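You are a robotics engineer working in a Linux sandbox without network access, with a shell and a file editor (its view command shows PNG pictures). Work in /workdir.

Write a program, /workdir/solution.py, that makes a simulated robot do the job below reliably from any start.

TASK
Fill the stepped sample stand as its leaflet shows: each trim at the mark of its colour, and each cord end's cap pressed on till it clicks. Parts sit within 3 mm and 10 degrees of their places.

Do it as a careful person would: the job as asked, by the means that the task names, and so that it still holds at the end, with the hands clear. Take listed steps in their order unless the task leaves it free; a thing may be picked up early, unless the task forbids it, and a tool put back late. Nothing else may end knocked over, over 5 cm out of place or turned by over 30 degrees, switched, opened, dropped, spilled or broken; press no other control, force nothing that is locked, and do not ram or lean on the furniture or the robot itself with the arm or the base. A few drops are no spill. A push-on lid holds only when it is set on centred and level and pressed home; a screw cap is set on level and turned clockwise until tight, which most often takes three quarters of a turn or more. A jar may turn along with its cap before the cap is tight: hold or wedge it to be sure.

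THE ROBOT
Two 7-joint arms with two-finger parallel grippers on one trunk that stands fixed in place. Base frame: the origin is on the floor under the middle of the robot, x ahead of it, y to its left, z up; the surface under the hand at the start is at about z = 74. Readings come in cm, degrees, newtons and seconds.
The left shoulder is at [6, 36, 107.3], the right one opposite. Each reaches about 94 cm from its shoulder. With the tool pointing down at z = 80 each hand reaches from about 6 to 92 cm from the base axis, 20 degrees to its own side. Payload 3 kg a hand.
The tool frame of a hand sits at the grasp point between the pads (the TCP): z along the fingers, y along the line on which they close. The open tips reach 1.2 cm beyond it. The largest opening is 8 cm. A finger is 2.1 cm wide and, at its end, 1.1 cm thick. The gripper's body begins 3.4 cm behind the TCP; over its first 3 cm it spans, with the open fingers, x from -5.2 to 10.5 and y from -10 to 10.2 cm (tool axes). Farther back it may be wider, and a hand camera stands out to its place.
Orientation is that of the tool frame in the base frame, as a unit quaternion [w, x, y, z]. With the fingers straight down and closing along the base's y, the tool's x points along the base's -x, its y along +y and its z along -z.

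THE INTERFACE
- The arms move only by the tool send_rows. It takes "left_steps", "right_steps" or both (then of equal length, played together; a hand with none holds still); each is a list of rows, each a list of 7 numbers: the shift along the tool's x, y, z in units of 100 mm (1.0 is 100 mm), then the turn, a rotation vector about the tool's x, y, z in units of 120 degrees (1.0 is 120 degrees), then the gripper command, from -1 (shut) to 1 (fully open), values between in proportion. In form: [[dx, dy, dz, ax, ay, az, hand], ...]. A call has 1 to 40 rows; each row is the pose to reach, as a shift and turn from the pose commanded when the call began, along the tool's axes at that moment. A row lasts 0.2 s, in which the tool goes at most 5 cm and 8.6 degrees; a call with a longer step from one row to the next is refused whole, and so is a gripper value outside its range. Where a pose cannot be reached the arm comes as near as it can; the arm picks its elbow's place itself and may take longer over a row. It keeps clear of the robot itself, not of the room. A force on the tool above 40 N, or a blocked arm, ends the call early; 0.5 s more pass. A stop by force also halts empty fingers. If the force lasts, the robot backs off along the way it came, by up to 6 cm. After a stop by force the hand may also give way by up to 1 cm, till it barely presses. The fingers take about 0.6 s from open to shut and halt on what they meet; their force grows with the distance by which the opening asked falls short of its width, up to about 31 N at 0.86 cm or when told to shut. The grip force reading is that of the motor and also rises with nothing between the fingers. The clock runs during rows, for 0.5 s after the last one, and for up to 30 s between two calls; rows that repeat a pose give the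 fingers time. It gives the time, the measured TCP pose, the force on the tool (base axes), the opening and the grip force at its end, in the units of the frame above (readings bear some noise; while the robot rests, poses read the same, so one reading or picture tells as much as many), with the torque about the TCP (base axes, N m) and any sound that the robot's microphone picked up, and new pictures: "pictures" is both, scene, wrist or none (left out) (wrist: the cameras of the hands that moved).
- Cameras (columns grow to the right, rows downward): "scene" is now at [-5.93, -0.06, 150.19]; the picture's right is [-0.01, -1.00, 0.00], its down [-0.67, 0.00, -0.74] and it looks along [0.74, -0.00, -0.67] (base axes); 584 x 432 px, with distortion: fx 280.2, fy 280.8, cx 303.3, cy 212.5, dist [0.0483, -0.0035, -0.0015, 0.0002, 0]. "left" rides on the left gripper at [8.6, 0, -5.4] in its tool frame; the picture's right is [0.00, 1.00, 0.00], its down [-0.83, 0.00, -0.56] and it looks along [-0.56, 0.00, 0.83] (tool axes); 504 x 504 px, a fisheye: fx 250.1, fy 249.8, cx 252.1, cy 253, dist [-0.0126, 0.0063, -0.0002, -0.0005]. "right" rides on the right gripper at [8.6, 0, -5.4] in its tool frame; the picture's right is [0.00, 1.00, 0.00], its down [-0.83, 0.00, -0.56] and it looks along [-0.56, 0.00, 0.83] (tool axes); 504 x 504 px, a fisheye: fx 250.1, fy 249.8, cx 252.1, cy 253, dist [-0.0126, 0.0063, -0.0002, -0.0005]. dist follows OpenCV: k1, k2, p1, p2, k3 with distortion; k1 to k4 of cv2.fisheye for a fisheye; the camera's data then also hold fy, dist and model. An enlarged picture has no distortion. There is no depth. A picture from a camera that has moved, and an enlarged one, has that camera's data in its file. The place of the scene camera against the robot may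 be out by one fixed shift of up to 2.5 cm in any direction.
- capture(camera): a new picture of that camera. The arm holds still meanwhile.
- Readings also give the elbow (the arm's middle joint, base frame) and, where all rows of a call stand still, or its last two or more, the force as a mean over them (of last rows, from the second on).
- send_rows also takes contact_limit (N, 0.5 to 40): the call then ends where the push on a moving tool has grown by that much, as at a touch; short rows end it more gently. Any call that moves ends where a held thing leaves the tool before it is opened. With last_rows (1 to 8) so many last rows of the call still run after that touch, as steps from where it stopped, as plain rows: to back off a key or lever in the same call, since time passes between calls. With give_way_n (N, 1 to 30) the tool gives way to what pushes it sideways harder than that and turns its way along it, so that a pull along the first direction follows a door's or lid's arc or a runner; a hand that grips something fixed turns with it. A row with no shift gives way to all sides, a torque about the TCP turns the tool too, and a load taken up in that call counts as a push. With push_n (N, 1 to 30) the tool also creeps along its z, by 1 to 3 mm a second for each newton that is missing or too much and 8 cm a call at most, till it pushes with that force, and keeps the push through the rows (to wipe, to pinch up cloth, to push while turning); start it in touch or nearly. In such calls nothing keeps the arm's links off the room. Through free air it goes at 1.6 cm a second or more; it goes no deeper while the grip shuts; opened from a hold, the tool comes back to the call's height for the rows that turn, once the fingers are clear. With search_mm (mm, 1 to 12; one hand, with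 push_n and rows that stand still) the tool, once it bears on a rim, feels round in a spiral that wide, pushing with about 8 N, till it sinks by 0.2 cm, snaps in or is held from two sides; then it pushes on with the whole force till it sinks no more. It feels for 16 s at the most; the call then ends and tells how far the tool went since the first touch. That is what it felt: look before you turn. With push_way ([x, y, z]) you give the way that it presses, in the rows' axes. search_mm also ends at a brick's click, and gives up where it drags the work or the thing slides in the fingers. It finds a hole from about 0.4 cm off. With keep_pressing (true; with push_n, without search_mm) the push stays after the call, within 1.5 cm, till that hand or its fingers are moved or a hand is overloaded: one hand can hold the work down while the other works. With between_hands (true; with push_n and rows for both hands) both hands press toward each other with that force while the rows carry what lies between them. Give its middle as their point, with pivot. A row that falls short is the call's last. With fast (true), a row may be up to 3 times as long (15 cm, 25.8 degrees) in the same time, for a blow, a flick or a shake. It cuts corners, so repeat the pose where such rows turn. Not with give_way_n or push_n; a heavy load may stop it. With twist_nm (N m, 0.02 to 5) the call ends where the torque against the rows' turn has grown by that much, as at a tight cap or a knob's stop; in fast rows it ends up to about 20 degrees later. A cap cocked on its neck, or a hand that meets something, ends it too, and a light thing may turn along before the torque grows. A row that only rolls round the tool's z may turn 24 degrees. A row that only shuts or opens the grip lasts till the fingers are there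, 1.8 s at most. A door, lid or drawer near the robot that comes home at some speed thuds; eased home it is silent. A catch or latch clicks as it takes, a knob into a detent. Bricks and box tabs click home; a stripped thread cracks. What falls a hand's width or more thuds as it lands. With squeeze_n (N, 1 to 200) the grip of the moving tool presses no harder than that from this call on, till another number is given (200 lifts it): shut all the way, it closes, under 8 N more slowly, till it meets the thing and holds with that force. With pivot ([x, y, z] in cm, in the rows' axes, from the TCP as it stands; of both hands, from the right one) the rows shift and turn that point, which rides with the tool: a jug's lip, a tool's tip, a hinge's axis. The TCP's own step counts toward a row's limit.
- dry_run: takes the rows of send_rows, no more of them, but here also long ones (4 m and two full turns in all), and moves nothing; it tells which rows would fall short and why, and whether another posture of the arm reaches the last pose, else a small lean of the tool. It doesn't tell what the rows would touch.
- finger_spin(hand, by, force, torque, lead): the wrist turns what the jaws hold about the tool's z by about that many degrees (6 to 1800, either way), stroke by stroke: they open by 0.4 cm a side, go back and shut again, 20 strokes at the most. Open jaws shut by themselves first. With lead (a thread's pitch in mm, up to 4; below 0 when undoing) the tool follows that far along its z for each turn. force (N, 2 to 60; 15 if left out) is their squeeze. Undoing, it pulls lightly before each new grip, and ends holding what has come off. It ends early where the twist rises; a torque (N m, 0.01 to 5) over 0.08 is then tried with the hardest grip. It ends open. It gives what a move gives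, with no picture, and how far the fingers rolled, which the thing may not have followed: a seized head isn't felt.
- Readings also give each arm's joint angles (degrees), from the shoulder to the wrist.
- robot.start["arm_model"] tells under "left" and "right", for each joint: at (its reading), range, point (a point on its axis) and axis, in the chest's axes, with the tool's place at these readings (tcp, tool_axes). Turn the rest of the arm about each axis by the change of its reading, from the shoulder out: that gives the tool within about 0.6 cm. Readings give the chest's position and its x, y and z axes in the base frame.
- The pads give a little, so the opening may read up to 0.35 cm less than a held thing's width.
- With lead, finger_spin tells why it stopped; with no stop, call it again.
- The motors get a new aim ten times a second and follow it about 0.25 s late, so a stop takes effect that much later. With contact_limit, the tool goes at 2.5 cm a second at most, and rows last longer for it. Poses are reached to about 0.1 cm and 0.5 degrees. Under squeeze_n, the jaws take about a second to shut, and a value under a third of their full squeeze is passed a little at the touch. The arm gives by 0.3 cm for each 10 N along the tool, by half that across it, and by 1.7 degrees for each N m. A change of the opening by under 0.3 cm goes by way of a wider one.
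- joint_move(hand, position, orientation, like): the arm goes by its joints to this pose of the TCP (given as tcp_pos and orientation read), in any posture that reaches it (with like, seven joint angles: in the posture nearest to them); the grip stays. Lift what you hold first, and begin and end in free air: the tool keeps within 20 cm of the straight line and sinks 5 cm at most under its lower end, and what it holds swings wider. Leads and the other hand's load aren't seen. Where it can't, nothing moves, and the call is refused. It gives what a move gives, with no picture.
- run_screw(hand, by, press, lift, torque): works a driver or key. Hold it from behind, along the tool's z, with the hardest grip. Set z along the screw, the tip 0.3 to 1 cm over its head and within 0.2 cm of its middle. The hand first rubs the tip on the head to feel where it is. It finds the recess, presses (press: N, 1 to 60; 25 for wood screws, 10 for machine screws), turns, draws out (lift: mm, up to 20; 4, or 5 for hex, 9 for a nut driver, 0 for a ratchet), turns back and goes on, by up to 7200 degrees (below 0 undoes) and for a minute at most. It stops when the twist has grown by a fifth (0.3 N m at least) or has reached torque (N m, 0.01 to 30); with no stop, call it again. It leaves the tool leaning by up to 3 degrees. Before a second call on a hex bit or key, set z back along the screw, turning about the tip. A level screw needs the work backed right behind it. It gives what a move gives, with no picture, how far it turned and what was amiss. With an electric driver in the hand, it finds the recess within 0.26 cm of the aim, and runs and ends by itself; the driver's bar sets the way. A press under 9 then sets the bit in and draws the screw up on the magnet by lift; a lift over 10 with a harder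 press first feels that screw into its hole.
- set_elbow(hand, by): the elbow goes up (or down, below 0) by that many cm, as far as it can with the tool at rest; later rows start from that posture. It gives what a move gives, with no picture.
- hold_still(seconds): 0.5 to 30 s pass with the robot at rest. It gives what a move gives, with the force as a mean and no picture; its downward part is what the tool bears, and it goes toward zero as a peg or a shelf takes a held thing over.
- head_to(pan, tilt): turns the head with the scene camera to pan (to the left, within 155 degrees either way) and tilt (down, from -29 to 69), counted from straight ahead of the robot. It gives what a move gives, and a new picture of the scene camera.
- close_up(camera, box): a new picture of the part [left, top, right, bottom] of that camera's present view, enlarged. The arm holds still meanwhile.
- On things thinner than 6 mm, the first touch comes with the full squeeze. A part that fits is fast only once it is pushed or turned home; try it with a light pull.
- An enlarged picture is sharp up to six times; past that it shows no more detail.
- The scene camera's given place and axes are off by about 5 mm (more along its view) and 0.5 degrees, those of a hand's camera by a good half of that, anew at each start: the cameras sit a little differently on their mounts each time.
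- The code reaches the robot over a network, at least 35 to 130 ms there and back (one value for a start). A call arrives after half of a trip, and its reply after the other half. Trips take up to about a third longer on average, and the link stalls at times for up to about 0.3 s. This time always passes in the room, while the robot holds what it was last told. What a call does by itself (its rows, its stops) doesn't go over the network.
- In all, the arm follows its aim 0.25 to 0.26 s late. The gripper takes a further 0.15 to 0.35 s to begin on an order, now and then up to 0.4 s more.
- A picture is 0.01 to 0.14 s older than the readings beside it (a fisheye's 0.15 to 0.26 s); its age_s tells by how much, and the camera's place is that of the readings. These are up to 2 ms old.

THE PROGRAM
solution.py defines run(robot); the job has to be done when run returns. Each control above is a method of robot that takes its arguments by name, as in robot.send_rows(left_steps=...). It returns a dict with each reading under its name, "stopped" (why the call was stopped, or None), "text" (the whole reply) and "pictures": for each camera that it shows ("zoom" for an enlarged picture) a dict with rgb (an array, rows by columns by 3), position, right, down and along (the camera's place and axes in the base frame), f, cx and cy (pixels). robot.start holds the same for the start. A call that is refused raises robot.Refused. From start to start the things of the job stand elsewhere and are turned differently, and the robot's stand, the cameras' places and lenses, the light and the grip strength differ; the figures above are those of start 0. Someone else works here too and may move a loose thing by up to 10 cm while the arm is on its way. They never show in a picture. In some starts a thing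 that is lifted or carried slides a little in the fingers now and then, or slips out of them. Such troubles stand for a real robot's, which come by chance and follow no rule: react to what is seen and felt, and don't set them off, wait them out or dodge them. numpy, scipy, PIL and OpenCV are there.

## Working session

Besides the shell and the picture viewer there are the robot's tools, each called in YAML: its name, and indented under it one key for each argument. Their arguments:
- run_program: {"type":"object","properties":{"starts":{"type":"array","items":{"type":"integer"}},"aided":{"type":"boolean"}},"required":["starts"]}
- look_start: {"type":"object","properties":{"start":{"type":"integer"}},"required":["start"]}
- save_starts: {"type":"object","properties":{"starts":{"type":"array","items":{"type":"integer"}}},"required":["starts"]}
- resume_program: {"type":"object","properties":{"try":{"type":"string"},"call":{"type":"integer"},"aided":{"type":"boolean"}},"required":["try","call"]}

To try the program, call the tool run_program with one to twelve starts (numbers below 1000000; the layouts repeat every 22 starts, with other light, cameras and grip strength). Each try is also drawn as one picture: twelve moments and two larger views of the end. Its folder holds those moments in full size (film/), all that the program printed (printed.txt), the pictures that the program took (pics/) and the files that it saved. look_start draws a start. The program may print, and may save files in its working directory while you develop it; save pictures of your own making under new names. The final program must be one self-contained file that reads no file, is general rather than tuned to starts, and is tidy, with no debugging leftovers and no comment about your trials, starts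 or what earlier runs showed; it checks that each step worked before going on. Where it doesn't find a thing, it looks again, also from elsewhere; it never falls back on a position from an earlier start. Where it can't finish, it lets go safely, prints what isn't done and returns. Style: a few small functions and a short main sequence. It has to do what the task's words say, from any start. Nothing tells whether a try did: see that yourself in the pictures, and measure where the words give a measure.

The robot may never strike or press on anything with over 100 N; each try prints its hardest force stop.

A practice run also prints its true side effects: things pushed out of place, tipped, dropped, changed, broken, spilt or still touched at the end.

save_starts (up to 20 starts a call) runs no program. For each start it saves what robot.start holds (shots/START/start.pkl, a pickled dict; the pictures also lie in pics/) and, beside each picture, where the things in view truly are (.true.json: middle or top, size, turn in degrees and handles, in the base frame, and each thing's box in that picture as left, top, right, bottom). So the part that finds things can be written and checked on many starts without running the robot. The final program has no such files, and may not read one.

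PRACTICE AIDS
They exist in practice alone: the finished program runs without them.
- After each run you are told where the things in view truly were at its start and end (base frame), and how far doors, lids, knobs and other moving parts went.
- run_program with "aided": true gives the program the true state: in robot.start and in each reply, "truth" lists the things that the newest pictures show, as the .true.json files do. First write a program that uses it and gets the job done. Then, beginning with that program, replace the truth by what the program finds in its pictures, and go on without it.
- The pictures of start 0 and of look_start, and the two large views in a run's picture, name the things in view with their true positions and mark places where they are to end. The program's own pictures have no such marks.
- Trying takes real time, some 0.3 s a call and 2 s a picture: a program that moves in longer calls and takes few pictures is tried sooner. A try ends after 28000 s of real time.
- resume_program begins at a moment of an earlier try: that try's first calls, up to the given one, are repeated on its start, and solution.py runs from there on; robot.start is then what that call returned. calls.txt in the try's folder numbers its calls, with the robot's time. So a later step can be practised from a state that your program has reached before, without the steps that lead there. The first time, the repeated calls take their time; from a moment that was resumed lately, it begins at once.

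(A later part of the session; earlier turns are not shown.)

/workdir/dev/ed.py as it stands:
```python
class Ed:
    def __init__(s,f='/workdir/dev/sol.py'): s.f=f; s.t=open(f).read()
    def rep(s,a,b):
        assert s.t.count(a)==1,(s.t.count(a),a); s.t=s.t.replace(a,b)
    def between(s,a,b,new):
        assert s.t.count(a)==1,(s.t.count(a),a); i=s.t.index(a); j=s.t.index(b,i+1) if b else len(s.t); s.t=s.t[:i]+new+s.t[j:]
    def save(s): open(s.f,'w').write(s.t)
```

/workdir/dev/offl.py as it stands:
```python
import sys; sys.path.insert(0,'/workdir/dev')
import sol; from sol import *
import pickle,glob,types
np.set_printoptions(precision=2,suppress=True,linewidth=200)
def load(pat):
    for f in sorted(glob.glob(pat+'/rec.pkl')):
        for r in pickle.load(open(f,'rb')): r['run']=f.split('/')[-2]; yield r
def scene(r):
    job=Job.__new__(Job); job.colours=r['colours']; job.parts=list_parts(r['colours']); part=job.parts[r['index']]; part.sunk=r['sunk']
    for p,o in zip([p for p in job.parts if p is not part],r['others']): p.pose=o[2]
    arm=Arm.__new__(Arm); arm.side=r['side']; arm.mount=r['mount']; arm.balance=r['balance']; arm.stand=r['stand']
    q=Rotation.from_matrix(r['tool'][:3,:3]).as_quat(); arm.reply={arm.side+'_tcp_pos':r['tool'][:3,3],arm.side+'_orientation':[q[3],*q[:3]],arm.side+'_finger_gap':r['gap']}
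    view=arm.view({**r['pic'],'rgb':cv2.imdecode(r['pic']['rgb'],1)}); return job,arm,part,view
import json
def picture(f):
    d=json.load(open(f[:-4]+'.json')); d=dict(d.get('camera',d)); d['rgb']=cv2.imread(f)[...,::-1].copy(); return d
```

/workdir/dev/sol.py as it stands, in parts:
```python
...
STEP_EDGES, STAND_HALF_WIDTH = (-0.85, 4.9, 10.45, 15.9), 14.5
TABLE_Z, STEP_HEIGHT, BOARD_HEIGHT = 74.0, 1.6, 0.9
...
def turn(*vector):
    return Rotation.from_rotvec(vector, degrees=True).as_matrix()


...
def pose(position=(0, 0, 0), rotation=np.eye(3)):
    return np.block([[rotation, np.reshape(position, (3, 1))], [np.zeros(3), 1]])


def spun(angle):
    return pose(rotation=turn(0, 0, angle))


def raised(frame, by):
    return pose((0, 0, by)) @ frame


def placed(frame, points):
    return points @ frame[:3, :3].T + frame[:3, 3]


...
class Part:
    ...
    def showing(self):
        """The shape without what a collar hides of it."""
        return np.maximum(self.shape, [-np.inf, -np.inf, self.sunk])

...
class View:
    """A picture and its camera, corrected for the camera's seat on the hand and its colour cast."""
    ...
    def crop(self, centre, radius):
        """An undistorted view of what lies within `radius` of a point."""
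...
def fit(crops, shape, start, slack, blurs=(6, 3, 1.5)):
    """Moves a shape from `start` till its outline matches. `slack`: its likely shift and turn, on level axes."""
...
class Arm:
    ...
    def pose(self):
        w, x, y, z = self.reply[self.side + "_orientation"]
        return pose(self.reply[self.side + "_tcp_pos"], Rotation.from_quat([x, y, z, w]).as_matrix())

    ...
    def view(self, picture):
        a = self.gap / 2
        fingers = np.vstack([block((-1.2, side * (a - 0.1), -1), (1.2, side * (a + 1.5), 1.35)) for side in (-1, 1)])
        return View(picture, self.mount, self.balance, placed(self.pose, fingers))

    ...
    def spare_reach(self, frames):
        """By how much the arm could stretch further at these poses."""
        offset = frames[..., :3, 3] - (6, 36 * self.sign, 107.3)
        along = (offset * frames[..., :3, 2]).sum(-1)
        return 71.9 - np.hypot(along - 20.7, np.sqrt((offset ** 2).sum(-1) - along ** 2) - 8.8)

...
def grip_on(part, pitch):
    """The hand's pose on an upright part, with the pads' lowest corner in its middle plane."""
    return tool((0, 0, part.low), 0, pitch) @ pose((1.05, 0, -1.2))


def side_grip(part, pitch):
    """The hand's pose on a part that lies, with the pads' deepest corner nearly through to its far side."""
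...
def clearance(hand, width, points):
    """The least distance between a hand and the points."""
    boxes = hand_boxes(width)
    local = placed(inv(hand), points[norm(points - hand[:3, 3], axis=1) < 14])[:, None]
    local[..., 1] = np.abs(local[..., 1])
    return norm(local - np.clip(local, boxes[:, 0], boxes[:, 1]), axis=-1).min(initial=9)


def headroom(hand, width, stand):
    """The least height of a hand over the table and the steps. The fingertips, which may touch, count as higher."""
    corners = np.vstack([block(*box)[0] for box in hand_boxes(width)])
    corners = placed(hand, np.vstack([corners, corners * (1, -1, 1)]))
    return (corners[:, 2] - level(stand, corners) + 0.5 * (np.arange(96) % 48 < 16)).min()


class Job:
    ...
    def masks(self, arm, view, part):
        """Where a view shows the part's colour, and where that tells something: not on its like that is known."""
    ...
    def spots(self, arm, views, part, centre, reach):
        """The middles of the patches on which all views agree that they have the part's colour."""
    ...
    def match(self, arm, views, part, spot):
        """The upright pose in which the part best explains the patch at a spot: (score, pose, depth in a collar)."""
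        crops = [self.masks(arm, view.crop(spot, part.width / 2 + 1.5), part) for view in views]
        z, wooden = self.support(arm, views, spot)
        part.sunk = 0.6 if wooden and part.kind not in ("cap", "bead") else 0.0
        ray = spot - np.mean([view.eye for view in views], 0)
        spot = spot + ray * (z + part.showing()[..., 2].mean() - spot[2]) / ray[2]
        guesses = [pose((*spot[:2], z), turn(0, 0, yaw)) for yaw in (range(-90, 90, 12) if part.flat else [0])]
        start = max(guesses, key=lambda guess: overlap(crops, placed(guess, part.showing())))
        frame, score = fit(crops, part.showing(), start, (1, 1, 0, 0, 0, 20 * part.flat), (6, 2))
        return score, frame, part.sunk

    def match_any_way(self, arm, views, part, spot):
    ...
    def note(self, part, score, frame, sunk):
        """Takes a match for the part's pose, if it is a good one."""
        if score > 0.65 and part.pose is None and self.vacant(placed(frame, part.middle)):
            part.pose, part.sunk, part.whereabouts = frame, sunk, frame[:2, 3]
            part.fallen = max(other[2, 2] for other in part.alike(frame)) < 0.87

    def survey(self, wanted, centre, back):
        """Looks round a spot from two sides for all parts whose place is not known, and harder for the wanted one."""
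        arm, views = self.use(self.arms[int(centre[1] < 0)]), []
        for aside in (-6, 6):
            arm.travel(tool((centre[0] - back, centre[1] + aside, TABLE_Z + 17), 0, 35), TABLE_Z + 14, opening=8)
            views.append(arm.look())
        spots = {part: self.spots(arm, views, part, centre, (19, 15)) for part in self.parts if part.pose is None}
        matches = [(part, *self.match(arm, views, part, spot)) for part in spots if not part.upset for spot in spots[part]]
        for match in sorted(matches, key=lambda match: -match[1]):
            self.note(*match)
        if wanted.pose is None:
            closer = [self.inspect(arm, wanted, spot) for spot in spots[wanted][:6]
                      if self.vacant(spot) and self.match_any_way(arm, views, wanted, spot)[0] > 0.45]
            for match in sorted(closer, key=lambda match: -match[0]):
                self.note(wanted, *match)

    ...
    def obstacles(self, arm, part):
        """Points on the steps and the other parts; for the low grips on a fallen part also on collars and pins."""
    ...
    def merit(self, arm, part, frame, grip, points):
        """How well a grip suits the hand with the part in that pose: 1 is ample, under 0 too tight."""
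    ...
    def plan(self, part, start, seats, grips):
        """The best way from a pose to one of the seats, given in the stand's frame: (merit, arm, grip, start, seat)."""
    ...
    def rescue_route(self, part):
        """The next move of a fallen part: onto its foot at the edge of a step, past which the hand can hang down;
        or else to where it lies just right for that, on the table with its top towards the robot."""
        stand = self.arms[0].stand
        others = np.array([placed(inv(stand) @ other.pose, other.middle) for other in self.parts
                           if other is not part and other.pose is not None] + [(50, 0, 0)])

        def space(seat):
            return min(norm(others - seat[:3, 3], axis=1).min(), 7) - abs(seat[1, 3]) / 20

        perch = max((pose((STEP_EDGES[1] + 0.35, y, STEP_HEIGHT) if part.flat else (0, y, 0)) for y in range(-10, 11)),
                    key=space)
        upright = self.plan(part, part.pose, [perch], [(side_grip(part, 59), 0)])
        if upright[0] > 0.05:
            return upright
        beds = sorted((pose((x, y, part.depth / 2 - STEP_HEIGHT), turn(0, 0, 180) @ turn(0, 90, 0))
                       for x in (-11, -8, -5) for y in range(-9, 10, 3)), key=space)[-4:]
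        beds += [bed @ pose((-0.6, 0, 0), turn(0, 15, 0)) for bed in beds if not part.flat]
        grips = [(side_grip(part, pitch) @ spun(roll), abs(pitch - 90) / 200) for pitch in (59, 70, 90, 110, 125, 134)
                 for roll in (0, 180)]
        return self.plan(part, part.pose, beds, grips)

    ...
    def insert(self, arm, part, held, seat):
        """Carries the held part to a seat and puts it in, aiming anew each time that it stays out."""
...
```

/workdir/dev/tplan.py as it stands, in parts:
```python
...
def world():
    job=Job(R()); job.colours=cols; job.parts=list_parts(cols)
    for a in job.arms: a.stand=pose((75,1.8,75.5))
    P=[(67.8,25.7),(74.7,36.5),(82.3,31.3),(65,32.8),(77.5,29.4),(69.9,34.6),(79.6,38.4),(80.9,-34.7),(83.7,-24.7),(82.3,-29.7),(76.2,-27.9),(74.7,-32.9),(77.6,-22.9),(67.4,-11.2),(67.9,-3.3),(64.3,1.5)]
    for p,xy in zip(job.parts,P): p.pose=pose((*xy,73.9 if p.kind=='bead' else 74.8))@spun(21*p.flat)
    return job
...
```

```bash
cd /workdir && python3 - <<'EOF'
import sys; sys.path.insert(0,'/workdir/dev')
from ed import Ed
e=Ed()
e.rep('''        ray = spot - np.mean([view.eye for view in views], 0)
        spot = spot + ray * (z + part.showing()[..., 2].mean() - spot[2]) / ray[2]
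''','''        ray, rise = spot - np.mean([view.eye for view in views], 0), z + (part.sunk + part.height) / 2 - spot[2]
        spot = spot + ray * rise / ray[2]
''')
e.rep('''        return score, frame, part.sunk
''','''        doubt = 0 if part.flat else np.clip(abs(rise + 0.2) - 0.25, 0, 1) / 4  # a bell and its cap differ most in height
        return score - doubt, frame, part.sunk
''')
e.rep('''        for match in sorted(matches, key=lambda match: -match[1]):
            self.note(*match)
''','''        for match in sorted(matches, key=lambda match: (norm(match[2][:2, 3] - match[0].whereabouts) > 0.5, -match[1])):
            self.note(*match)
''')
e.rep("centre, (19, 15))","centre, (19, 14))")
e.rep("key=space)[-4:]","key=space)[-9:]")
e.save()
EOF
cd dev && python3 - <<'EOF'
from tplan import *
for k in (7,10,13):
    job=world(); p=job.parts[k]; F=pose((66,8,0),turn(0,0,180)@turn(0,90,0))@pose(-p.middle); p.pose=raised(F,73.9-placed(F,p.shape)[...,2].min()); p.fallen=True
    a=job.arms[0]; g=side_grip(p,59); pts=job.obstacles(a,p)
    for fr in (p.pose,a.stand@pose((0,0,0))):
        h=fr@g; print(p,clearance(h,p.width,pts),headroom(h,p.width,a.stand),a.spare_reach(h),h[:3,3])
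EOF
```

```text
red bell 1.3176547946140686 0.5999999999999943 20.75898841431882 [65.    8.   75.57]
red bell 0.2101865988207847 1.3316581001870418 12.383811696977716 [74.43  1.8  77.85]
red cap 1.2821909338024486 0.5999999999999943 20.5926819521236 [65.2   8.   75.57]
red cap 0.0 0.6816581001870361 12.169545344854718 [74.41  1.8  77.2 ]
green bead 1.184280830654032 0.6000000000000085 20.46782429264603 [65.35  8.   75.57]
green bead 0.0 0.7316581001870333 12.129493778249454 [74.48  1.8  77.25]
```

```bash
cd /workdir && python3 - <<'EOF'
import sys; sys.path.insert(0,'/workdir/dev')
from ed import Ed
e=Ed()
e.between('''        stand = self.arms[0].stand
        others = np.array(''','''        grips = [(side_grip(part, pitch) @ spun(roll)''','''        arm, points = self.arms[0], self.obstacles(self.arms[0], part)
        perches = [pose((STEP_EDGES[step] + (0.35 if part.flat else 0.85), y, step * STEP_HEIGHT))
                   for step in (1, 0, 2) for y in sorted(range(-10, 11, 2), key=abs)]
        perches = [perch for perch in perches if clearance(arm.stand @ perch @ grip_on(part, 42), part.width, points) > 0.4]
        upright = self.plan(part, part.pose, perches, [(side_grip(part, 59), 0)])
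        if upright[0] > 0.05:
            return upright
        beds = [pose((x, y, part.depth / 2 - STEP_HEIGHT), turn(0, 0, 180) @ turn(0, 90, 0))
                for x in (-7, -4.5, -10) for y in sorted(range(-12, 13, 2), key=abs)]
        beds = [bed for bed in beds if clearance(arm.stand @ bed @ side_grip(part, 59), part.width, points) > 0.7
                and norm(points - placed(arm.stand @ bed, part.middle), axis=1).min() > 3]
        beds += [bed @ pose((-0.6, 0, 0), turn(0, 15, 0)) for bed in beds if not part.flat]
''')
e.rep('''                    max(((self.merit(arm, part, frame, grip, points), frame) for frame in frames), key=lambda o: o[0])
''','''                    max(((self.merit(arm, part, frame, grip, points), frame) for frame in frames),
                        key=lambda option: round(option[0], 3), default=(-np.inf, start))
''')
e.save()
EOF
cd dev && python3 tplan.py | tail -19
```

```text
route red bell 0.91 right p 40 cam +1 yaw 0 to [ 2.28 12.2   0.  ] 1.00 2.1s
route green bead 0.98 right p 24 cam +1 yaw 0 to [ 2.28 -2.6   0.  ] 1.00 3.4s
resc None 0 90 black D-ring 1.00 left p 90 cam +1 yaw 0 to [-7.    6.   -1.35] 0.00 0.5s
resc None 100 90 black D-ring 0.99 left p 90 cam +1 yaw 100 to [-7.    6.   -1.35] 0.00 0.5s
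resc (66, 8) 180 90 black D-ring 0.61 left p 59 cam +1 yaw 180 to [-0.5  8.   0. ] 1.00 0.2s
resc None 0 90 orange slider 1.00 left p 90 cam +1 yaw 0 to [-7.    8.   -1.35] 0.00 0.5s
resc None 100 90 orange slider 1.00 left p 59 cam +1 yaw -80 to [5.25 0.   1.6 ] 1.00 0.2s
resc (66, 8) 180 90 orange slider 0.98 left p 59 cam +1 yaw 180 to [5.25 0.   1.6 ] 1.00 0.2s
resc None 0 90 red bell 0.82 right p 125 cam +1 yaw 0 to [-10.   -6.    0.1] -0.26 1.3s
resc None 100 90 red bell 0.99 right p 90 cam +1 yaw 100 to [-7.   6.  -0.5] 0.00 1.3s
resc (66, 8) 180 90 red bell 0.98 left p 59 cam +1 yaw 180 to [5.75 0.   1.6 ] 1.00 0.2s
resc None 0 180 red bell -0.34 right p 125 cam -1 yaw 90 to [-10.   -6.    0.1] -0.26 1.2s
resc None 0 90 red cap 0.68 right p 90 cam +1 yaw 0 to [-7.    6.   -0.52] 0.00 1.5s
resc None 100 90 red cap 1.00 right p 59 cam +1 yaw 100 to [0. 6. 0.] 1.00 0.3s
resc (66, 8) 180 90 red cap 0.98 left p 59 cam +1 yaw 180 to [0. 6. 0.] 1.00 0.3s
resc None 0 180 red cap -0.34 right p 125 cam -1 yaw 0 to [-10.    -8.     0.08] -0.26 1.6s
resc None 0 90 green bead 0.98 right p 59 cam +1 yaw -180 to [0. 2. 0.] 1.00 0.4s
resc None 100 90 green bead 0.98 right p 59 cam +1 yaw -80 to [0. 2. 0.] 1.00 0.3s
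resc (66, 8) 180 90 green bead 0.98 left p 59 cam +1 yaw 180 to [0. 2. 0.] 1.00 0.3s
```

```bash
cd /workdir && sed -i 's/for x in (-7, -4.5, -10) for y in sorted/for x in (-7, -10, -13) for y in sorted/' dev/sol.py && cd dev && python3 tplan.py | grep " 180 red"; cd ..; cat dev/sol.py dev/dbg.py dev/exp4.py > solution.py && python3 -c "import solution"
```

```text
resc None 0 180 red bell 0.78 right p 134 cam -1 yaw 90 to [-13.    2.    0.1] -0.26 2.7s
resc None 0 180 red cap 0.78 right p 134 cam -1 yaw -7 to [-13.    -6.     0.08] -0.26 2.4s
```

run_program:
  starts: [0,1,2,3]
  aided: true

```text
start 0: the program ran to its end; ended at 352 s after 217 calls; force stops 0; side effects: none; picture: runs/021_start0/film.png
truly, at the start (base frame, cm): d-ring middle [67.8, 25.7, 76.2], turned -69.0 degrees; d-ring middle [74.7, 36.5, 76.3], turned -69.0 degrees; d-ring middle [82.3, 31.3, 76.4], turned -69.0 degrees; d-ring middle [65.0, 32.8, 76.6], turned -69.0 degrees; strap slider middle [77.5, 29.4, 76.3], turned -69.0 degrees; strap slider middle [69.9, 34.6, 76.3], turned -69.0 degrees; strap slider middle [79.6, 38.4, 76.3], turned -69.0 degrees; cord end bell middle [80.9, -34.7, 76.2], turned -106.0 degrees; cord end bell middle [83.7, -24.7, 76.2], turned -106.0 degrees; cord end bell middle [82.3, -29.7, 76.2], turned -106.0 degrees; cord bead middle [67.4, -11.2, 75.1], turned -85.0 degrees; cord bead middle [67.9, -3.3, 75.1], turned -69.0 degrees; cord bead middle [64.3, 1.5, 75.1], turned -128.0 degrees; cord end cap middle [76.2, -27.9, 75.8], turned -106.0 degrees; cord end cap middle [74.7, -32.9, 75.8], turned -106.0 degrees; cord end cap middle [77.6, -22.9, 75.8], turned -106.0 degrees
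truly, at the end (base frame, cm): d-ring middle [88.7, 12.9, 80.1], turned -90.0 degrees; d-ring middle [74.7, 36.5, 76.3], turned -69.0 degrees; d-ring middle [88.7, -0.5, 80.3], turned -90.0 degrees; d-ring middle [65.1, 32.8, 76.6], turned -69.0 degrees; strap slider middle [77.5, 29.4, 76.3], turned -69.0 degrees; strap slider middle [69.9, 34.6, 76.3], turned -69.0 degrees; strap slider middle [79.6, 38.4, 76.3], turned -69.0 degrees; cord end bell middle [80.9, -34.7, 76.2], turned -106.0 degrees; cord end bell middle [83.7, -24.7, 76.2], turned -106.0 degrees; cord end bell middle [82.3, -29.7, 76.2], turned -106.0 degrees; cord bead middle [67.4, -11.2, 75.1], turned -85.0 degrees; cord bead middle [67.9, -3.3, 75.1], turned -69.0 degrees; cord bead middle [64.3, 1.5, 75.1], turned -128.0 degrees; cord end cap middle [76.2, -27.9, 75.8], turned -106.0 degrees; cord end cap middle [74.7, -32.9, 75.8], turned -106.0 degrees; cord end cap middle [77.6, -22.9, 75.8], turned -106.0 degrees
black D-ring: it slipped out
blue D-ring: it slipped out
undone []

start 1: the program ran to its end; ended at 347 s after 212 calls; force stops 0; side effects: none; picture: runs/021_start1/film.png
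truly, at the start (base frame, cm): d-ring middle [67.9, 31.9, 76.2], turned -103.0 degrees; d-ring middle [79.8, 36.9, 76.3], turned -103.0 degrees; d-ring middle [83.1, 28.3, 76.4], turned -103.0 degrees; d-ring middle [69.7, 39.3, 76.6], turned -103.0 degrees; strap slider middle [78.1, 29.5, 76.3], turned -103.0 degrees; strap slider middle [74.8, 38.1, 76.3], turned -103.0 degrees; strap slider middle [84.9, 35.7, 76.3], turned -103.0 degrees; cord end bell middle [77.6, -31.5, 76.2], turned -83.0 degrees; cord end bell middle [76.3, -21.2, 76.2], turned -83.0 degrees; cord end bell middle [76.9, -26.4, 76.2], turned -83.0 degrees; cord bead middle [62.3, 5.5, 75.1], turned -104.0 degrees; cord bead middle [65.0, 12.2, 75.1], turned -71.0 degrees; cord bead middle [66.9, -4.5, 75.1], turned -93.0 degrees; cord end cap middle [70.6, -27.2, 75.8], turned -83.0 degrees; cord end cap middle [71.2, -32.3, 75.8], turned -83.0 degrees; cord end cap middle [69.9, -22.0, 75.8], turned -83.0 degrees
truly, at the end (base frame, cm): d-ring middle [67.9, 31.9, 76.2], turned -103.0 degrees; d-ring middle [79.8, 36.9, 76.3], turned -103.0 degrees; d-ring middle [83.1, 28.3, 76.4], turned -103.0 degrees; d-ring middle [69.6, 39.3, 76.6], turned -103.0 degrees; strap slider middle [83.2, 10.7, 78.6], turned -90.0 degrees; strap slider middle [83.2, 2.3, 78.6], turned -89.0 degrees; strap slider middle [84.8, 35.7, 76.3], turned -103.0 degrees; cord end bell middle [77.6, -31.5, 76.2], turned -83.0 degrees; cord end bell middle [76.3, -21.2, 76.2], turned -83.0 degrees; cord end bell middle [76.9, -26.4, 76.2], turned -83.0 degrees; cord bead middle [62.3, 5.5, 75.1], turned -104.0 degrees; cord bead middle [65.0, 12.2, 75.1], turned -71.0 degrees; cord bead middle [66.9, -4.5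, 75.1], turned -93.0 degrees; cord end cap middle [70.6, -27.2, 75.8], turned -83.0 degrees; cord end cap middle [71.2, -32.3, 75.8], turned -83.0 degrees; cord end cap middle [69.9, -22.0, 75.8], turned -83.0 degrees
purple slider: it slipped out
orange slider: it slipped out
undone []

start 2: the program ran to its end; ended at 774 s after 519 calls; force stops 0; side effects: none; picture: runs/021_start2/film.png
truly, at the start (base frame, cm): d-ring middle [60.3, 24.5, 76.2], turned -87.0 degrees; d-ring middle [70.3, 32.6, 76.3], turned -87.0 degrees; d-ring middle [75.8, 25.3, 76.4], turned -87.0 degrees; d-ring middle [59.9, 32.1, 76.6], turned -87.0 degrees; strap slider middle [70.6, 25.0, 76.3], turned -87.0 degrees; strap slider middle [65.1, 32.4, 76.3], turned -87.0 degrees; strap slider middle [75.5, 32.9, 76.3], turned -87.0 degrees; cord end bell middle [71.2, -30.5, 76.2], turned -108.0 degrees; cord end bell middle [74.4, -20.6, 76.2], turned -108.0 degrees; cord end bell middle [72.8, -25.6, 76.2], turned -108.0 degrees; cord bead middle [62.2, -4.5, 75.1], turned -110.0 degrees; cord bead middle [65.4, 14.0, 75.1], turned -68.0 degrees; cord bead middle [65.0, 7.1, 75.1], turned -126.0 degrees; cord end cap middle [66.7, -23.6, 75.8], turned -108.0 degrees; cord end cap middle [65.1, -28.6, 75.8], turned -108.0 degrees; cord end cap middle [68.3, -18.7, 75.8], turned -108.0 degrees
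truly, at the end (base frame, cm): d-ring middle [60.3, 24.5, 76.2], turned -87.0 degrees; d-ring middle [70.3, 32.6, 76.3], turned -87.0 degrees; d-ring middle [75.8, 25.3, 76.4], turned -87.0 degrees; d-ring middle [59.9, 32.1, 76.6], turned -87.0 degrees; strap slider middle [70.6, 25.0, 76.3], turned -87.0 degrees; strap slider middle [65.1, 32.4, 76.3], turned -87.0 degrees; strap slider middle [75.5, 32.9, 76.3], turned -87.0 degrees; cord end bell middle [77.3, 13.9, 76.9], turned -130.0 degrees; cord end bell middle [77.3, 9.1, 76.9], turned 13.0 degrees; cord end bell middle [72.5, -26.2, 76.2], turned -108.0 degrees; cord bead middle [77.4, -0.8, 76.7], turned 126.0 degrees; cord bead middle [65.4, 14.0, 75.1], turned -68.0 degrees; cord bead middle [65.0, 7.1, 75.1], turned -126.0 degrees; cord end cap middle [66.5, -24.1, 75.8], turned -108.0 degrees; cord end cap middle [64.9, -29.1, 75.8], turned -109.0 degrees; cord end cap middle [68.1, -19.2, 75.8], turned -108.0 degrees
red bell: it slipped out
blue bell: it slipped out
blue bell: the fingers did not get round it
green bead: it slipped out
undone []

start 3: the program ran to its end; ended at 560 s after 334 calls; force stops 0; side effects: none; picture: runs/021_start3/film.png
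truly, at the start (base frame, cm): d-ring middle [69.3, 34.7, 76.2], turned -120.0 degrees; d-ring middle [82.1, 36.0, 76.3], turned -120.0 degrees; d-ring middle [82.7, 26.9, 76.4], turned -120.0 degrees; d-ring middle [73.1, 41.3, 76.6], turned -120.0 degrees; strap slider middle [78.2, 29.5, 76.3], turned -120.0 degrees; strap slider middle [77.6, 38.7, 76.3], turned -120.0 degrees; strap slider middle [86.6, 33.4, 76.3], turned -120.0 degrees; cord end bell middle [82.2, -36.1, 76.2], turned -113.0 degrees; cord end bell middle [86.3, -26.5, 76.2], turned -113.0 degrees; cord end bell middle [84.3, -31.3, 76.2], turned -113.0 degrees; cord bead middle [65.4, -5.3, 75.1], turned -78.0 degrees; cord bead middle [67.3, 15.7, 75.1], turned -115.0 degrees; cord bead middle [66.1, -0.7, 75.1], turned -65.0 degrees; cord end cap middle [78.4, -28.8, 75.8], turned -113.0 degrees; cord end cap middle [76.3, -33.6, 75.8], turned -113.0 degrees; cord end cap middle [80.4, -24.0, 75.8], turned -113.0 degrees
truly, at the end (base frame, cm): d-ring middle [69.3, 34.7, 76.2], turned -120.0 degrees; d-ring middle [82.1, 36.0, 76.3], turned -120.0 degrees; d-ring middle [82.7, 26.9, 76.4], turned -120.0 degrees; d-ring middle [73.1, 41.3, 76.6], turned -120.0 degrees; strap slider middle [78.2, 29.5, 76.3], turned -120.0 degrees; strap slider middle [77.6, 38.7, 76.3], turned -120.0 degrees; strap slider middle [86.6, 33.4, 76.3], turned -120.0 degrees; cord end bell middle [77.3, 14.0, 76.9], turned -103.0 degrees; cord end bell middle [77.3, 9.2, 76.9], turned -109.0 degrees; cord end bell middle [84.3, -31.3, 76.2], turned -113.0 degrees; cord bead middle [65.4, -5.3, 75.1], turned -78.0 degrees; cord bead middle [77.3, -5.6, 76.7], turned -114.0 degrees; cord bead middle [66.1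, -0.7, 75.1], turned -65.0 degrees; cord end cap middle [77.3, 14.0, 78.6], turned -94.0 degrees; cord end cap middle [77.3, 9.2, 78.6], turned -87.0 degrees; cord end cap middle [80.4, -24.0, 75.8], turned -113.0 degrees
blue cap: it slipped out
red cap: it slipped out
orange bead: it slipped out
undone []
```

```bash
cd /workdir; cat > dev/rs.sh <<'EOF'
for d in "$@"; do echo "== $d"; grep -h "DROP\|anyway 3\|rescue\|SETDOWN\|TROUBLE\|no go.*reach\|Traceback\|OFF.*reach\|end t" $d/dbg.txt | grep -v "^#[0-9]* shift TROUBLE it slipped" | sed 's/  */ /g; s/\[ /[/g; s/ \]/]/g' | cut -c1-${W:-150}; done
EOF
sh dev/rs.sh runs/021_start*
```

```text
== runs/021_start0
#58 DROP black D-ring 2.5 [-1.56 -0.08]
#78 anyway 3 black D-ring 0.41 [80.11 12.77 75.19] tilt 47 az -83 hd 12 | true-fit [2.29 18.53 1.21] tilt 0 yaw -69.0 sunk 0.0
#90 anyway 3 black D-ring 0.78 [66.25 25.68 76.06] tilt 2 az -62 hd 20 | true-fit [-0.05 -0.08 0.14] tilt 0 yaw -69.0 sunk 0.0
#102 anyway 3 black D-ring 0.16 [84.56 16.72 75.2] tilt 0 az 0 hd -62 | true-fit [-2.16 14.58 1.2] tilt 0 yaw -69.0 sunk 0.0
#120 DROP blue D-ring 3.8 [0.29 -0.99]
#140 anyway 3 black D-ring 0.78 [66.24 25.7 76.06] tilt 1 az -50 hd 20 | true-fit [-0.04 -0. 0.14] tilt 0 yaw -69.0 sunk 0.0
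#152 anyway 3 black D-ring 0.15 [79.92 16.96 75.2] tilt 0 az 0 hd -98 | true-fit [3.18 13.94 1.7] tilt 26 yaw -69.0 sunk 0.0
#170 anyway 3 blue D-ring 0.93 [83.09 30.95 76.83] tilt 26 az 37 hd 22 | true-fit [0.01 -0.05 0.07] tilt 26 yaw -69.0 sunk 0.0
#217 end t 352.3 real 550
== runs/021_start1
#76 DROP purple slider 1.5 [0.86 1.93]
#102 anyway 3 purple slider 0.90 [75.38 39.47 77.] tilt 1 az -151 hd 167 | true-fit [0.02 0.03 -0.] tilt 0 yaw -103.0 sunk 0.0
#114 DROP orange slider 3.5 [1.15 0.84]
#140 anyway 3 orange slider 0.81 [79.19 30.39 76.29] tilt 0 az 0 hd -13 | true-fit [0.01 0.01 0.01] tilt 0 yaw -103.0 sunk 0.6
#158 anyway 3 purple slider 0.92 [75.34 39.45 76.99] tilt 1 az 175 hd 167 | true-fit [0.06 0.05 0.01] tilt 0 yaw -103.0 sunk 0.0
#212 end t 346.5 real 547
== runs/021_start2
#56 anyway 3 yellow cap 0.78 [72.81 -25.66 76.94] tilt 13 az -18 hd 22 | true-fit [-6.11 2.06 -1.14] tilt 0 yaw -108.0 sunk 0.0
#96 DROP red bell 1.7 [-0.37 1.9]
#116 anyway 3 red bell 0.80 [71.06 -28.6 76.13] tilt 0 az 0 hd -0 | true-fit [-0.06 0.1 0.07] tilt 0 yaw -107.0 sunk 0.6
#134 anyway 3 yellow cap 0.78 [72.82 -25.7 76.94] tilt 18 az -10 hd 34 | true-fit [-6.12 2. -1.14] tilt 0 yaw -108.0 sunk 0.0
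#146 DROP blue bell 4.5 [0.99 -0.03]
#166 anyway 3 red bell 0.81 [71.02 -28.64 76.13] tilt 0 az 0 hd -0 | true-fit [-0.02 0.14 0.07] tilt 0 yaw -107.0 sunk 0.6
#184 anyway 3 blue bell 0.93 [78.6 -22.68 75.3] tilt 103 az -5 hd -5 | true-fit [-0.1 0.08 0.1] tilt 104 yaw 146.0 sunk 0.0
#202 anyway 3 yellow cap 0.78 [72.77 -25.73 76.98] tilt 17 az -17 hd 76 | true-fit [-6.07 2.03 -1.18] tilt 0 yaw -108.0 sunk 0.0
#230 rescue blue bell 0.89 right pitch 110 cam +1 from [77.29 -22.56 75.61] -5 to [-7. -6. -0.5] 180 t 343.0
#239 shift TROUBLE the fingers did not get round it
#257 anyway 3 blue bell 0.93 [78.6 -22.79 75.29] tilt 104 az -5 hd -6 | true-fit [-0.1 0.09 0.11] tilt 105 yaw 129.0 sunk 0.0
#275 anyway 3 yellow cap 0.77 [72.76 -25.74 76.95] tilt 11 az -9 hd -18 | true-fit [-6.16 2.04 -1.15] tilt 0 yaw -108.0 sunk 0.0
#281 rescue blue bell 0.89 right pitch 110 cam -1 from [77.29 -22.68 75.61] 174 to [-13. 0. -0.5] 180 t 403.9
#297 SETDOWN blue bell [60.78 1.78 74.97] tilt 90 az 180 hd 180 | true-fit [0.02 -0.08 0.13] tilt 89 yaw -94.0
#319 anyway 3 blue bell 0.92 [61.2 1.4 74.97] tilt 81 az -177 hd -177 | true-fit [0. -0. 0.03] tilt 79 yaw 147.0 sunk 0.0
#319 rescue blue bell 0.96 right pitch 59 cam +1 from [62.53 1.47 74.77] -178 to [5.75 0. 1.6] -0 t 465.7
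#341 SETDOWN blue bell [80.88 1.74 78.71] tilt 0 az 14 hd 0 | true-fit [-0.08 0.06 -0.11] tilt 0 yaw -2.0
#363 anyway 3 blue bell 0.91 [80.81 1.83 78.52] tilt 0 az 0 hd -0 | true-fit [-0.01 -0.03 -0.02] tilt 0 yaw -2.0 sunk 0.0
#399 DROP green bead 4.7 [-0.87 0.16]
#425 anyway 3 yellow cap 0.78 [72.57 -26.27 76.93] tilt 11 az -4 hd 16 | true-fit [-6.07 2.17 -1.13] tilt 0 yaw -108.0 sunk 0.0
#443 anyway 3 green bead 0.93 [65.85 -10.31 75.11] tilt 90 az 125 hd 125 | true-fit [-0.05 0.11 0.09] tilt 90 yaw -146.0 sunk 0.0
#451 rescue green bead 0.89 right pitch 59 cam +1 from [66.48 -11.2 75.11] 125 to [-0. 0. 0.] 0 t 659.9
#473 SETDOWN green bead [75.04 1.8 76.82] tilt 0 az 38 hd 0 | true-fit [-0.04 -0.1 -0.12] tilt 1 yaw 125.0
#495 anyway 3 green bead 0.88 [74.98 1.76 76.67] tilt 0 az 0 hd -0 | true-fit [-0.08 -0.06 0.03] tilt 0 yaw 125.0 sunk 0.0
#519 end t 774.0 real 1105
== runs/021_start3
#56 anyway 3 yellow cap 0.79 [84.33 -31.41 76.9] tilt 21 az -4 hd -6 | true-fit [-5.93 2.61 -1.1] tilt 0 yaw -113.0 sunk 0.0
#140 DROP blue cap 5.7 [0.12 0.25]
#166 anyway 3 blue cap 0.91 [76.6 -33.6 75.63] tilt 0 az 0 hd -0 | true-fit [-0.1 0.1 0.17] tilt 0 yaw -115.0 sunk 0.0
#178 DROP red cap 3.7 [-1.76 -0.14]
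#204 anyway 3 red cap 0.90 [77.12 -29.18 75.63] tilt 0 az 0 hd -0 | true-fit [-0.12 0.08 0.17] tilt 0 yaw -115.0 sunk 0.0
#222 anyway 3 blue cap 0.91 [76.6 -33.6 75.63] tilt 0 az 0 hd -0 | true-fit [-0.1 0.1 0.17] tilt 0 yaw -115.0 sunk 0.0
#280 DROP orange bead 2.4 [0.09 -1.13]
#310 anyway 3 orange bead 0.91 [67.38 14.87 75.05] tilt 0 az 0 hd -0 | true-fit [-0.08 -0.07 0.05] tilt 0 yaw -115.0 sunk 0.0
#334 end t 559.5 real 806
```

```bash
cd /workdir && sed 's/  */ /g; s/\[ /[/g; s/ \]/]/g' runs/021_start2/dbg.txt | awk -F'[# ]' '($2>=38 && $2<=66) || ($2>=226 && $2<=240) || ($2>=281 && $2<=297) || ($2>=320 && $2<=342)' | cut -c1-175
```

```text
#38 noted blue cap 0.86 [65.16 -28.6 75.68] tilt 0 az 0 hd -0 | true-fit [-0.06 -0. 0.12] tilt 0 yaw -108.0 sunk 0.0 
#38 noted red cap 0.83 [66.75 -23.62 75.68] tilt 0 az 0 hd -0 | true-fit [-0.05 0.02 0.12] tilt 0 yaw -108.0 sunk 0.0 
#38 noted red bell 0.81 [71.29 -30.58 76.13] tilt 0 az 0 hd -0 | true-fit [-0.09 0.08 0.07] tilt 0 yaw -108.0 sunk 0.6 
#38 noted yellow bell 0.81 [68.27 -18.95 76.13] tilt 0 az 0 hd -0 | true-fit [6.13 -1.65 0.07] tilt 0 yaw -108.0 sunk 0.6 
#38 unnoted yellow cap 0.78 [68.34 -18.64 74.78]
#38 noted blue bell 0.76 [74.51 -20.56 76.13] tilt 0 az 0 hd -0 | true-fit [-0.11 -0.04 0.07] tilt 0 yaw -108.0 sunk 0.6 
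#38 survey red bell [72 -27] 9 t 59.6
#44 unnoted yellow cap 0.51 [73.13 -25.6 74.78]
#44 anyway 2 yellow cap 0.80 [72.89 -25.68 77.08] tilt 120 az -26 hd -25 | true-fit [-6.19 2.08 -1.28] tilt 0 yaw -108.0 sunk 0.0
#56 anyway 3 yellow cap 0.78 [72.81 -25.66 76.94] tilt 13 az -18 hd 22 | true-fit [-6.11 2.06 -1.14] tilt 0 yaw -108.0 sunk 0.0
#56 noted yellow cap 0.78 [72.81 -25.66 76.94] tilt 13 az -18 hd 22 | true-fit [-6.11 2.06 -1.14] tilt 0 yaw -108.0 sunk 0.0 
#56 survey yellow cap [72 -27] 9 t 95.4
#62 noted green bead 0.87 [62.29 -4.55 74.98] tilt 0 az 0 hd -0 | true-fit [-0.09 0.05 0.12] tilt 0 yaw -110.0 sunk 0.0 
#62 noted purple bead 0.67 [65.07 7.14 74.98] tilt 0 az 0 hd -0 | true-fit [-0.07 -0.04 0.12] tilt 0 yaw -126.0 sunk 0.0 
#62 survey green bead [68 -7] 9 t 101.7
#229 stand [-0.01 -0.01 0.02] -0.24 12
#230 look red bell sc 0.93 d [-0.04 -0.05 0.] [0. 0. 0.] at [77.31 13.81 75.5] gap 3.1
#230 true [-0.01 0.09 0.05] tilt 0 yaw -40.0
#230 rescue blue bell 0.89 right pitch 110 cam +1 from [77.29 -22.56 75.61] -5 to [-7. -6. -0.5] 180 t 343.0
#234 look blue bell sc 0.93 d [-0. -0. 0.01] [-0. -0. -0.] at [77.3 -22.56 75.61] gap 3.42
#234 true [-0.11 0.08 0.1] tilt 104 yaw 235.0
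#236 guard True [0.05 -0. -0.17]
#237 stop right row 9 (right hand): F limit [] [78.57 -22.69 76.17] F [0. 0.8 1.6] gap 3.42
#239 shift TROUBLE the fingers did not get round it
#281 noted green bead 0.87 [62.28 -4.57 74.98] tilt 0 az 0 hd -0 | true-fit [-0.08 0.07 0.12] tilt 0 yaw -110.0 sunk 0.0 
#281 survey green bead [68 -7] 9 t 403.9
#281 rescue blue bell 0.89 right pitch 110 cam -1 from [77.29 -22.68 75.61] 174 to [-13. 0. -0.5] 180 t 403.9
#281 no go right [59.03 -0.9 91.08] [78.52 -22.82 79.61] turn 173 [85 32 -49 127 0 4 -134] 
#283 UNWIND right [78.52 -22.82 79.61] 174 -> [72.03 -22.76 94.97] [9 25 1 103 0 44 16]
#287 look blue bell sc 0.94 d [0. 0.01 0.] [-0. 0. -0.] at [77.29 -22.67 75.61] gap 3.4
#287 true [-0.1 0.08 0.11] tilt 105 yaw 219.0
#289 guard True [-0.03 0.01 0.05]
#290 guard True [-0.04 -0.11 0.23]
#291 grip 2.09 [78.48 -22.78 76.07] F [-1.1 0.6 3.8] [9 55 1 82 0 35 15]
#292 no go right [78.5 -22.84 76.96] [60.95 1.7 77.21] turn 175 [9 54 1 83 0 36 15] 
#294 UNWIND right [60.95 1.7 77.21] -0 -> [60.9 1.76 94.98] [20 39 15 78 1 80 -146]
#297 stop right row 17 (right hand): F limit [] [61.08 1.74 75.7] F [-0.6 -0.3 0.5] gap 2.09
#297 touch True [61.08 1.74 75.7]
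#297 SETDOWN blue bell [60.78 1.78 74.97] tilt 90 az 180 hd 180 | true-fit [0.02 -0.08 0.13] tilt 89 yaw -94.0
#321 no go right [61.95 -44.17 95.98] [60.3 1.32 79.49] turn 179 [-12 5 4 136 8 17 -196] 
#323 UNWIND right [60.3 1.32 79.49] -178 -> [60.28 1.32 94.99] [40 20 -5 117 -19 23 49]
#327 look blue bell sc 0.95 d [0.01 0.08 0.11] [-0. -0. 0.] at [62.42 1.38 74.77] gap 3.37
#327 true [0.12 0.08 0.03] tilt 79 yaw 237.0
#329 guard True [-0.06 0.16 -0.02]
#330 guard True [0.01 -0.04 0.01]
#331 grip 2.11 [60.19 1.19 75.7] F [0.1 0.2 0.] [44 44 -11 112 -25 3 60]
#332 no go right [60.13 1.19 76.88] [77.16 1.72 81.53] turn 180 [43 42 -11 113 -25 4 60] 
#334 UNWIND right [77.16 1.72 81.53] -0 -> [72.01 1.78 94.95] [80 57 -61 106 -15 -6 -107]
#337 stand [0.04 0.05 0.04] -0.19 11
#338 held blue bell sc 0.82 d [-0.14 -0.01 -0.] [0.2 -0.2 0.] at [77.63 1.74 79.3] gap 2.11
#338 true [-0.03 0.07 -0.15] tilt 0 yaw 88.0
#341 stop right row 14 (right hand): F limit [] [80.3 1.79 79.71] F [-0.4 0.3 0.] gap 2.11
#341 touch True [80.3 1.79 79.71]
#341 SETDOWN blue bell [80.88 1.74 78.71] tilt 0 az 14 hd 0 | true-fit [-0.08 0.06 -0.11] tilt 0 yaw -2.0
```

```bash
cd /workdir/dev && cat > tcross2.py <<'EOF'
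from offl import *
def data(pats):
  for d in sorted(sum([glob.glob(p) for p in pats],[])):
    R=[r for r in load(d) if r['side']=='right']
    if not R: continue
    P=[f for f in sorted(glob.glob(d+'/pics/*_right.json')) if (lambda p:abs(p[0]-67)<2 and abs(abs(p[1]+27)-6)<1 and p[2]>98)((lambda j:j.get('camera',j))(json.load(open(f)))['position'])][:2]
    job,arm,_,_=scene(R[0])
    for p in job.parts: p.pose=None
    if P: yield d,job,arm,[View(picture(f[:-5]+'.png'),arm.mount,arm.balance) for f in P]
rows=[]
for d,job,arm,views in data(['../runs/021_start[23]']):
    b,c=job.parts[9],job.parts[12]; row=[]
    for s in job.spots(arm,views,b,(72,-27),(19,14)):
        print(d,s,'bell %.2f cap %.2f'%(job.match(arm,views,b,s)[0],job.match(arm,views,c,s)[0]))
        for v in views:
            cr,seen,care=job.masks(arm,v.crop(s,2.6),b); row.append(np.vstack([np.uint8(cr.rgb.clip(0,255)),np.uint8(np.dstack([seen*255]*3))]))
            hsv=cv2.cvtColor(cr.rgb,cv2.COLOR_RGB2HSV)
        print('  hue',hsv[62,::8,0].round(),'\n  sat',hsv[62,::8,1].round(2))
    rows.append(np.hstack(row[:4]))
cv2.imwrite('/tmp/v.png',cv2.resize(np.hstack(rows),None,fx=1.3,fy=1.3)[...,::-1])
EOF
rm -f /tmp/v.png; python3 tcross2.py
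```

```text
../runs/021_start2 [ 72.84 -25.58  77.04] bell 0.80 cap 0.40
  hue [27. 27. 27. 27. 31. 41. 41. 38. 38. 39. 42. 42. 31. 26. 26. 25.] 
  sat [0.35 0.35 0.34 0.34 0.45 0.56 0.53 0.47 0.49 0.46 0.71 0.59 0.4  0.36 0.38 0.38]
../runs/021_start2 [ 68.31 -18.78  76.31] bell 0.81 cap 0.78
  hue [215. 231.  29.  28.  34.  45.  45.  44.  43.  43.  43.  36.  28.  28.  28.  29.] 
  sat [0.29 0.1  0.38 0.37 0.46 0.73 0.72 0.66 0.61 0.65 0.72 0.5  0.31 0.32 0.34 0.34]
../runs/021_start3 [ 84.31 -31.39  76.81] bell 0.78 cap 0.39
  hue [ 31.  31.  30.  31.  37.  44.  45.  45.  44.  45.  43.  44.  38.  30.  16. 220.] 
  sat [0.5  0.5  0.48 0.47 0.66 0.84 0.83 0.81 0.83 0.79 1.   0.75 0.58 0.39 0.13 0.21]
../runs/021_start3 [ 80.29 -24.11  76.23] bell 0.79 cap 0.71
  hue [214.  28.  30.  30.  37.  45.  45.  43.  43.  44.  44.  39.  31.  30.  31.  32.] 
  sat [0.2  0.33 0.48 0.49 0.6  0.79 0.75 0.69 0.69 0.74 0.76 0.64 0.48 0.46 0.47 0.48]
```

View /tmp/v.png

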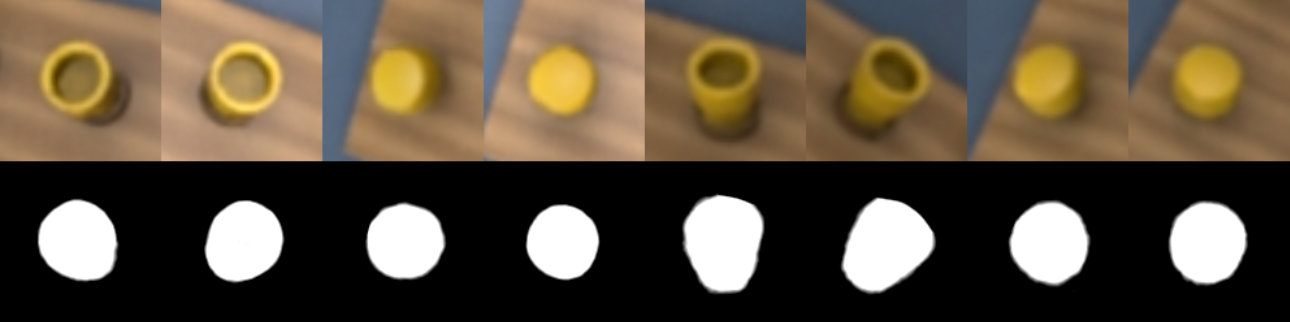

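```bash
cd /workdir && python3 - <<'EOF'
import sys; sys.path.insert(0,'/workdir/dev')
from ed import Ed
e=Ed()
e.rep('''        ray, rise = spot - np.mean([view.eye for view in views], 0), z + (part.sunk + part.height) / 2 - spot[2]
        spot = spot + ray * rise / ray[2]
''','''        ray = spot - np.mean([view.eye for view in views], 0)
        spot = spot + ray * (z + (part.sunk + part.height) / 2 - spot[2]) / ray[2]
''')
e.rep('''        doubt = 0 if part.flat else np.clip(abs(rise + 0.2) - 0.25, 0, 1) / 4  # a bell and its cap differ most in height
        return score - doubt, frame, part.sunk
''','''        if not part.flat:  # a bell and its cap differ more in height than in outline
            afloat = fit(crops, part.showing(), frame, (1, 1, 3, 0, 0, 0), (4,))[0]
            score -= np.clip(abs(afloat[2, 3] - z) - 0.25, 0, 1) / 2
        return score, frame, part.sunk
''')
e.save()
EOF
cd dev; python3 tcross2.py | grep bell; python3 tcross.py | sed 's/ z [0-9. ]*/ /g' | head -12
```

```text
../runs/021_start2 [ 72.84 -25.58  77.04] bell 0.74 cap 0.12
../runs/021_start2 [ 68.31 -18.78  76.31] bell 0.61 cap 0.70
../runs/021_start3 [ 84.31 -31.39  76.81] bell 0.68 cap 0.07
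../runs/021_start3 [ 80.29 -24.11  76.23] bell 0.59 cap 0.60
_start3 r bb 0.88 cb 0.20 | cc 0.87 bc 0.18 b bb 0.87 cb 0.16 | cc 0.90 bc 0.25 y bb 0.77 cb 0.10 | cc 0.78 bc 0.38 
_start4 r bb 0.87 cb 0.11 | cc 0.85 bc 0.27 b bb 0.81 cb 0.15 | cc 0.87 bc 0.26 y bb 0.80 cb 0.13 | cc 0.82 bc 0.48 
_start7 r bb 0.79 cb 0.17 | cc 0.87 bc 0.19 b bb 0.78 cb 0.18 | cc 0.87 bc 0.18 y bb 0.85 cb 0.12 | cc 0.85 bc 0.41 
_start8 r bb 0.82 cb 0.13 | cc 0.90 bc 0.28 b bb 0.84 cb 0.18 | cc 0.89 bc 0.31 y bb 0.82 cb 0.11 | cc 0.80 bc 0.41 
start10 r bb 0.90 cb 0.17 | cc 0.87 bc 0.19 b bb 0.78 cb 0.10 | cc 0.91 bc 0.24 y bb 0.84 cb 0.14 | cc 0.81 bc 0.31 
start11 r bb 0.88 cb 0.20 | cc 0.88 bc 0.18 b bb 0.83 cb 0.17 | cc 0.91 bc 0.18 y bb 0.83 cb 0.15 | cc 0.82 bc 0.34 
start12 r bb 0.83 cb 0.19 | cc 0.87 bc 0.18 b bb 0.83 cb 0.18 | cc 0.89 bc 0.20 y bb 0.81 cb 0.12 | cc 0.83 bc 0.36 
start13 r bb 0.82 cb 0.12 | cc 0.89 bc 0.19 b bb 0.81 cb 0.15 | cc 0.88 bc 0.20 y bb 0.86 cb 0.15 | cc 0.85 bc 0.31 
start15 r bb 0.86 cb 0.15 | cc 0.88 bc 0.21 b bb 0.85 cb 0.16 | cc 0.92 bc 0.23 y bb 0.85 cb 0.14 | cc 0.83 bc 0.36 
start16 r bb 0.85 cb 0.10 | cc 0.83 bc 0.20 b bb 0.78 cb 0.09 | cc 0.85 bc 0.19 y bb 0.79 cb 0.09 | cc 0.77 bc 0.51 
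start18 r bb 0.85 cb 0.18 | cc 0.89 bc 0.19 b bb 0.81 cb 0.16 | cc 0.90 bc 0.20 y bb 0.85 cb 0.16 | cc 0.85 bc 0.28 
start19 r bb 0.83 cb 0.16 | cc 0.88 bc 0.18 b bb 0.83 cb 0.17 | cc 0.90 bc 0.21 y bb 0.86 cb 0.14 | cc 0.85 bc 0.28 
```

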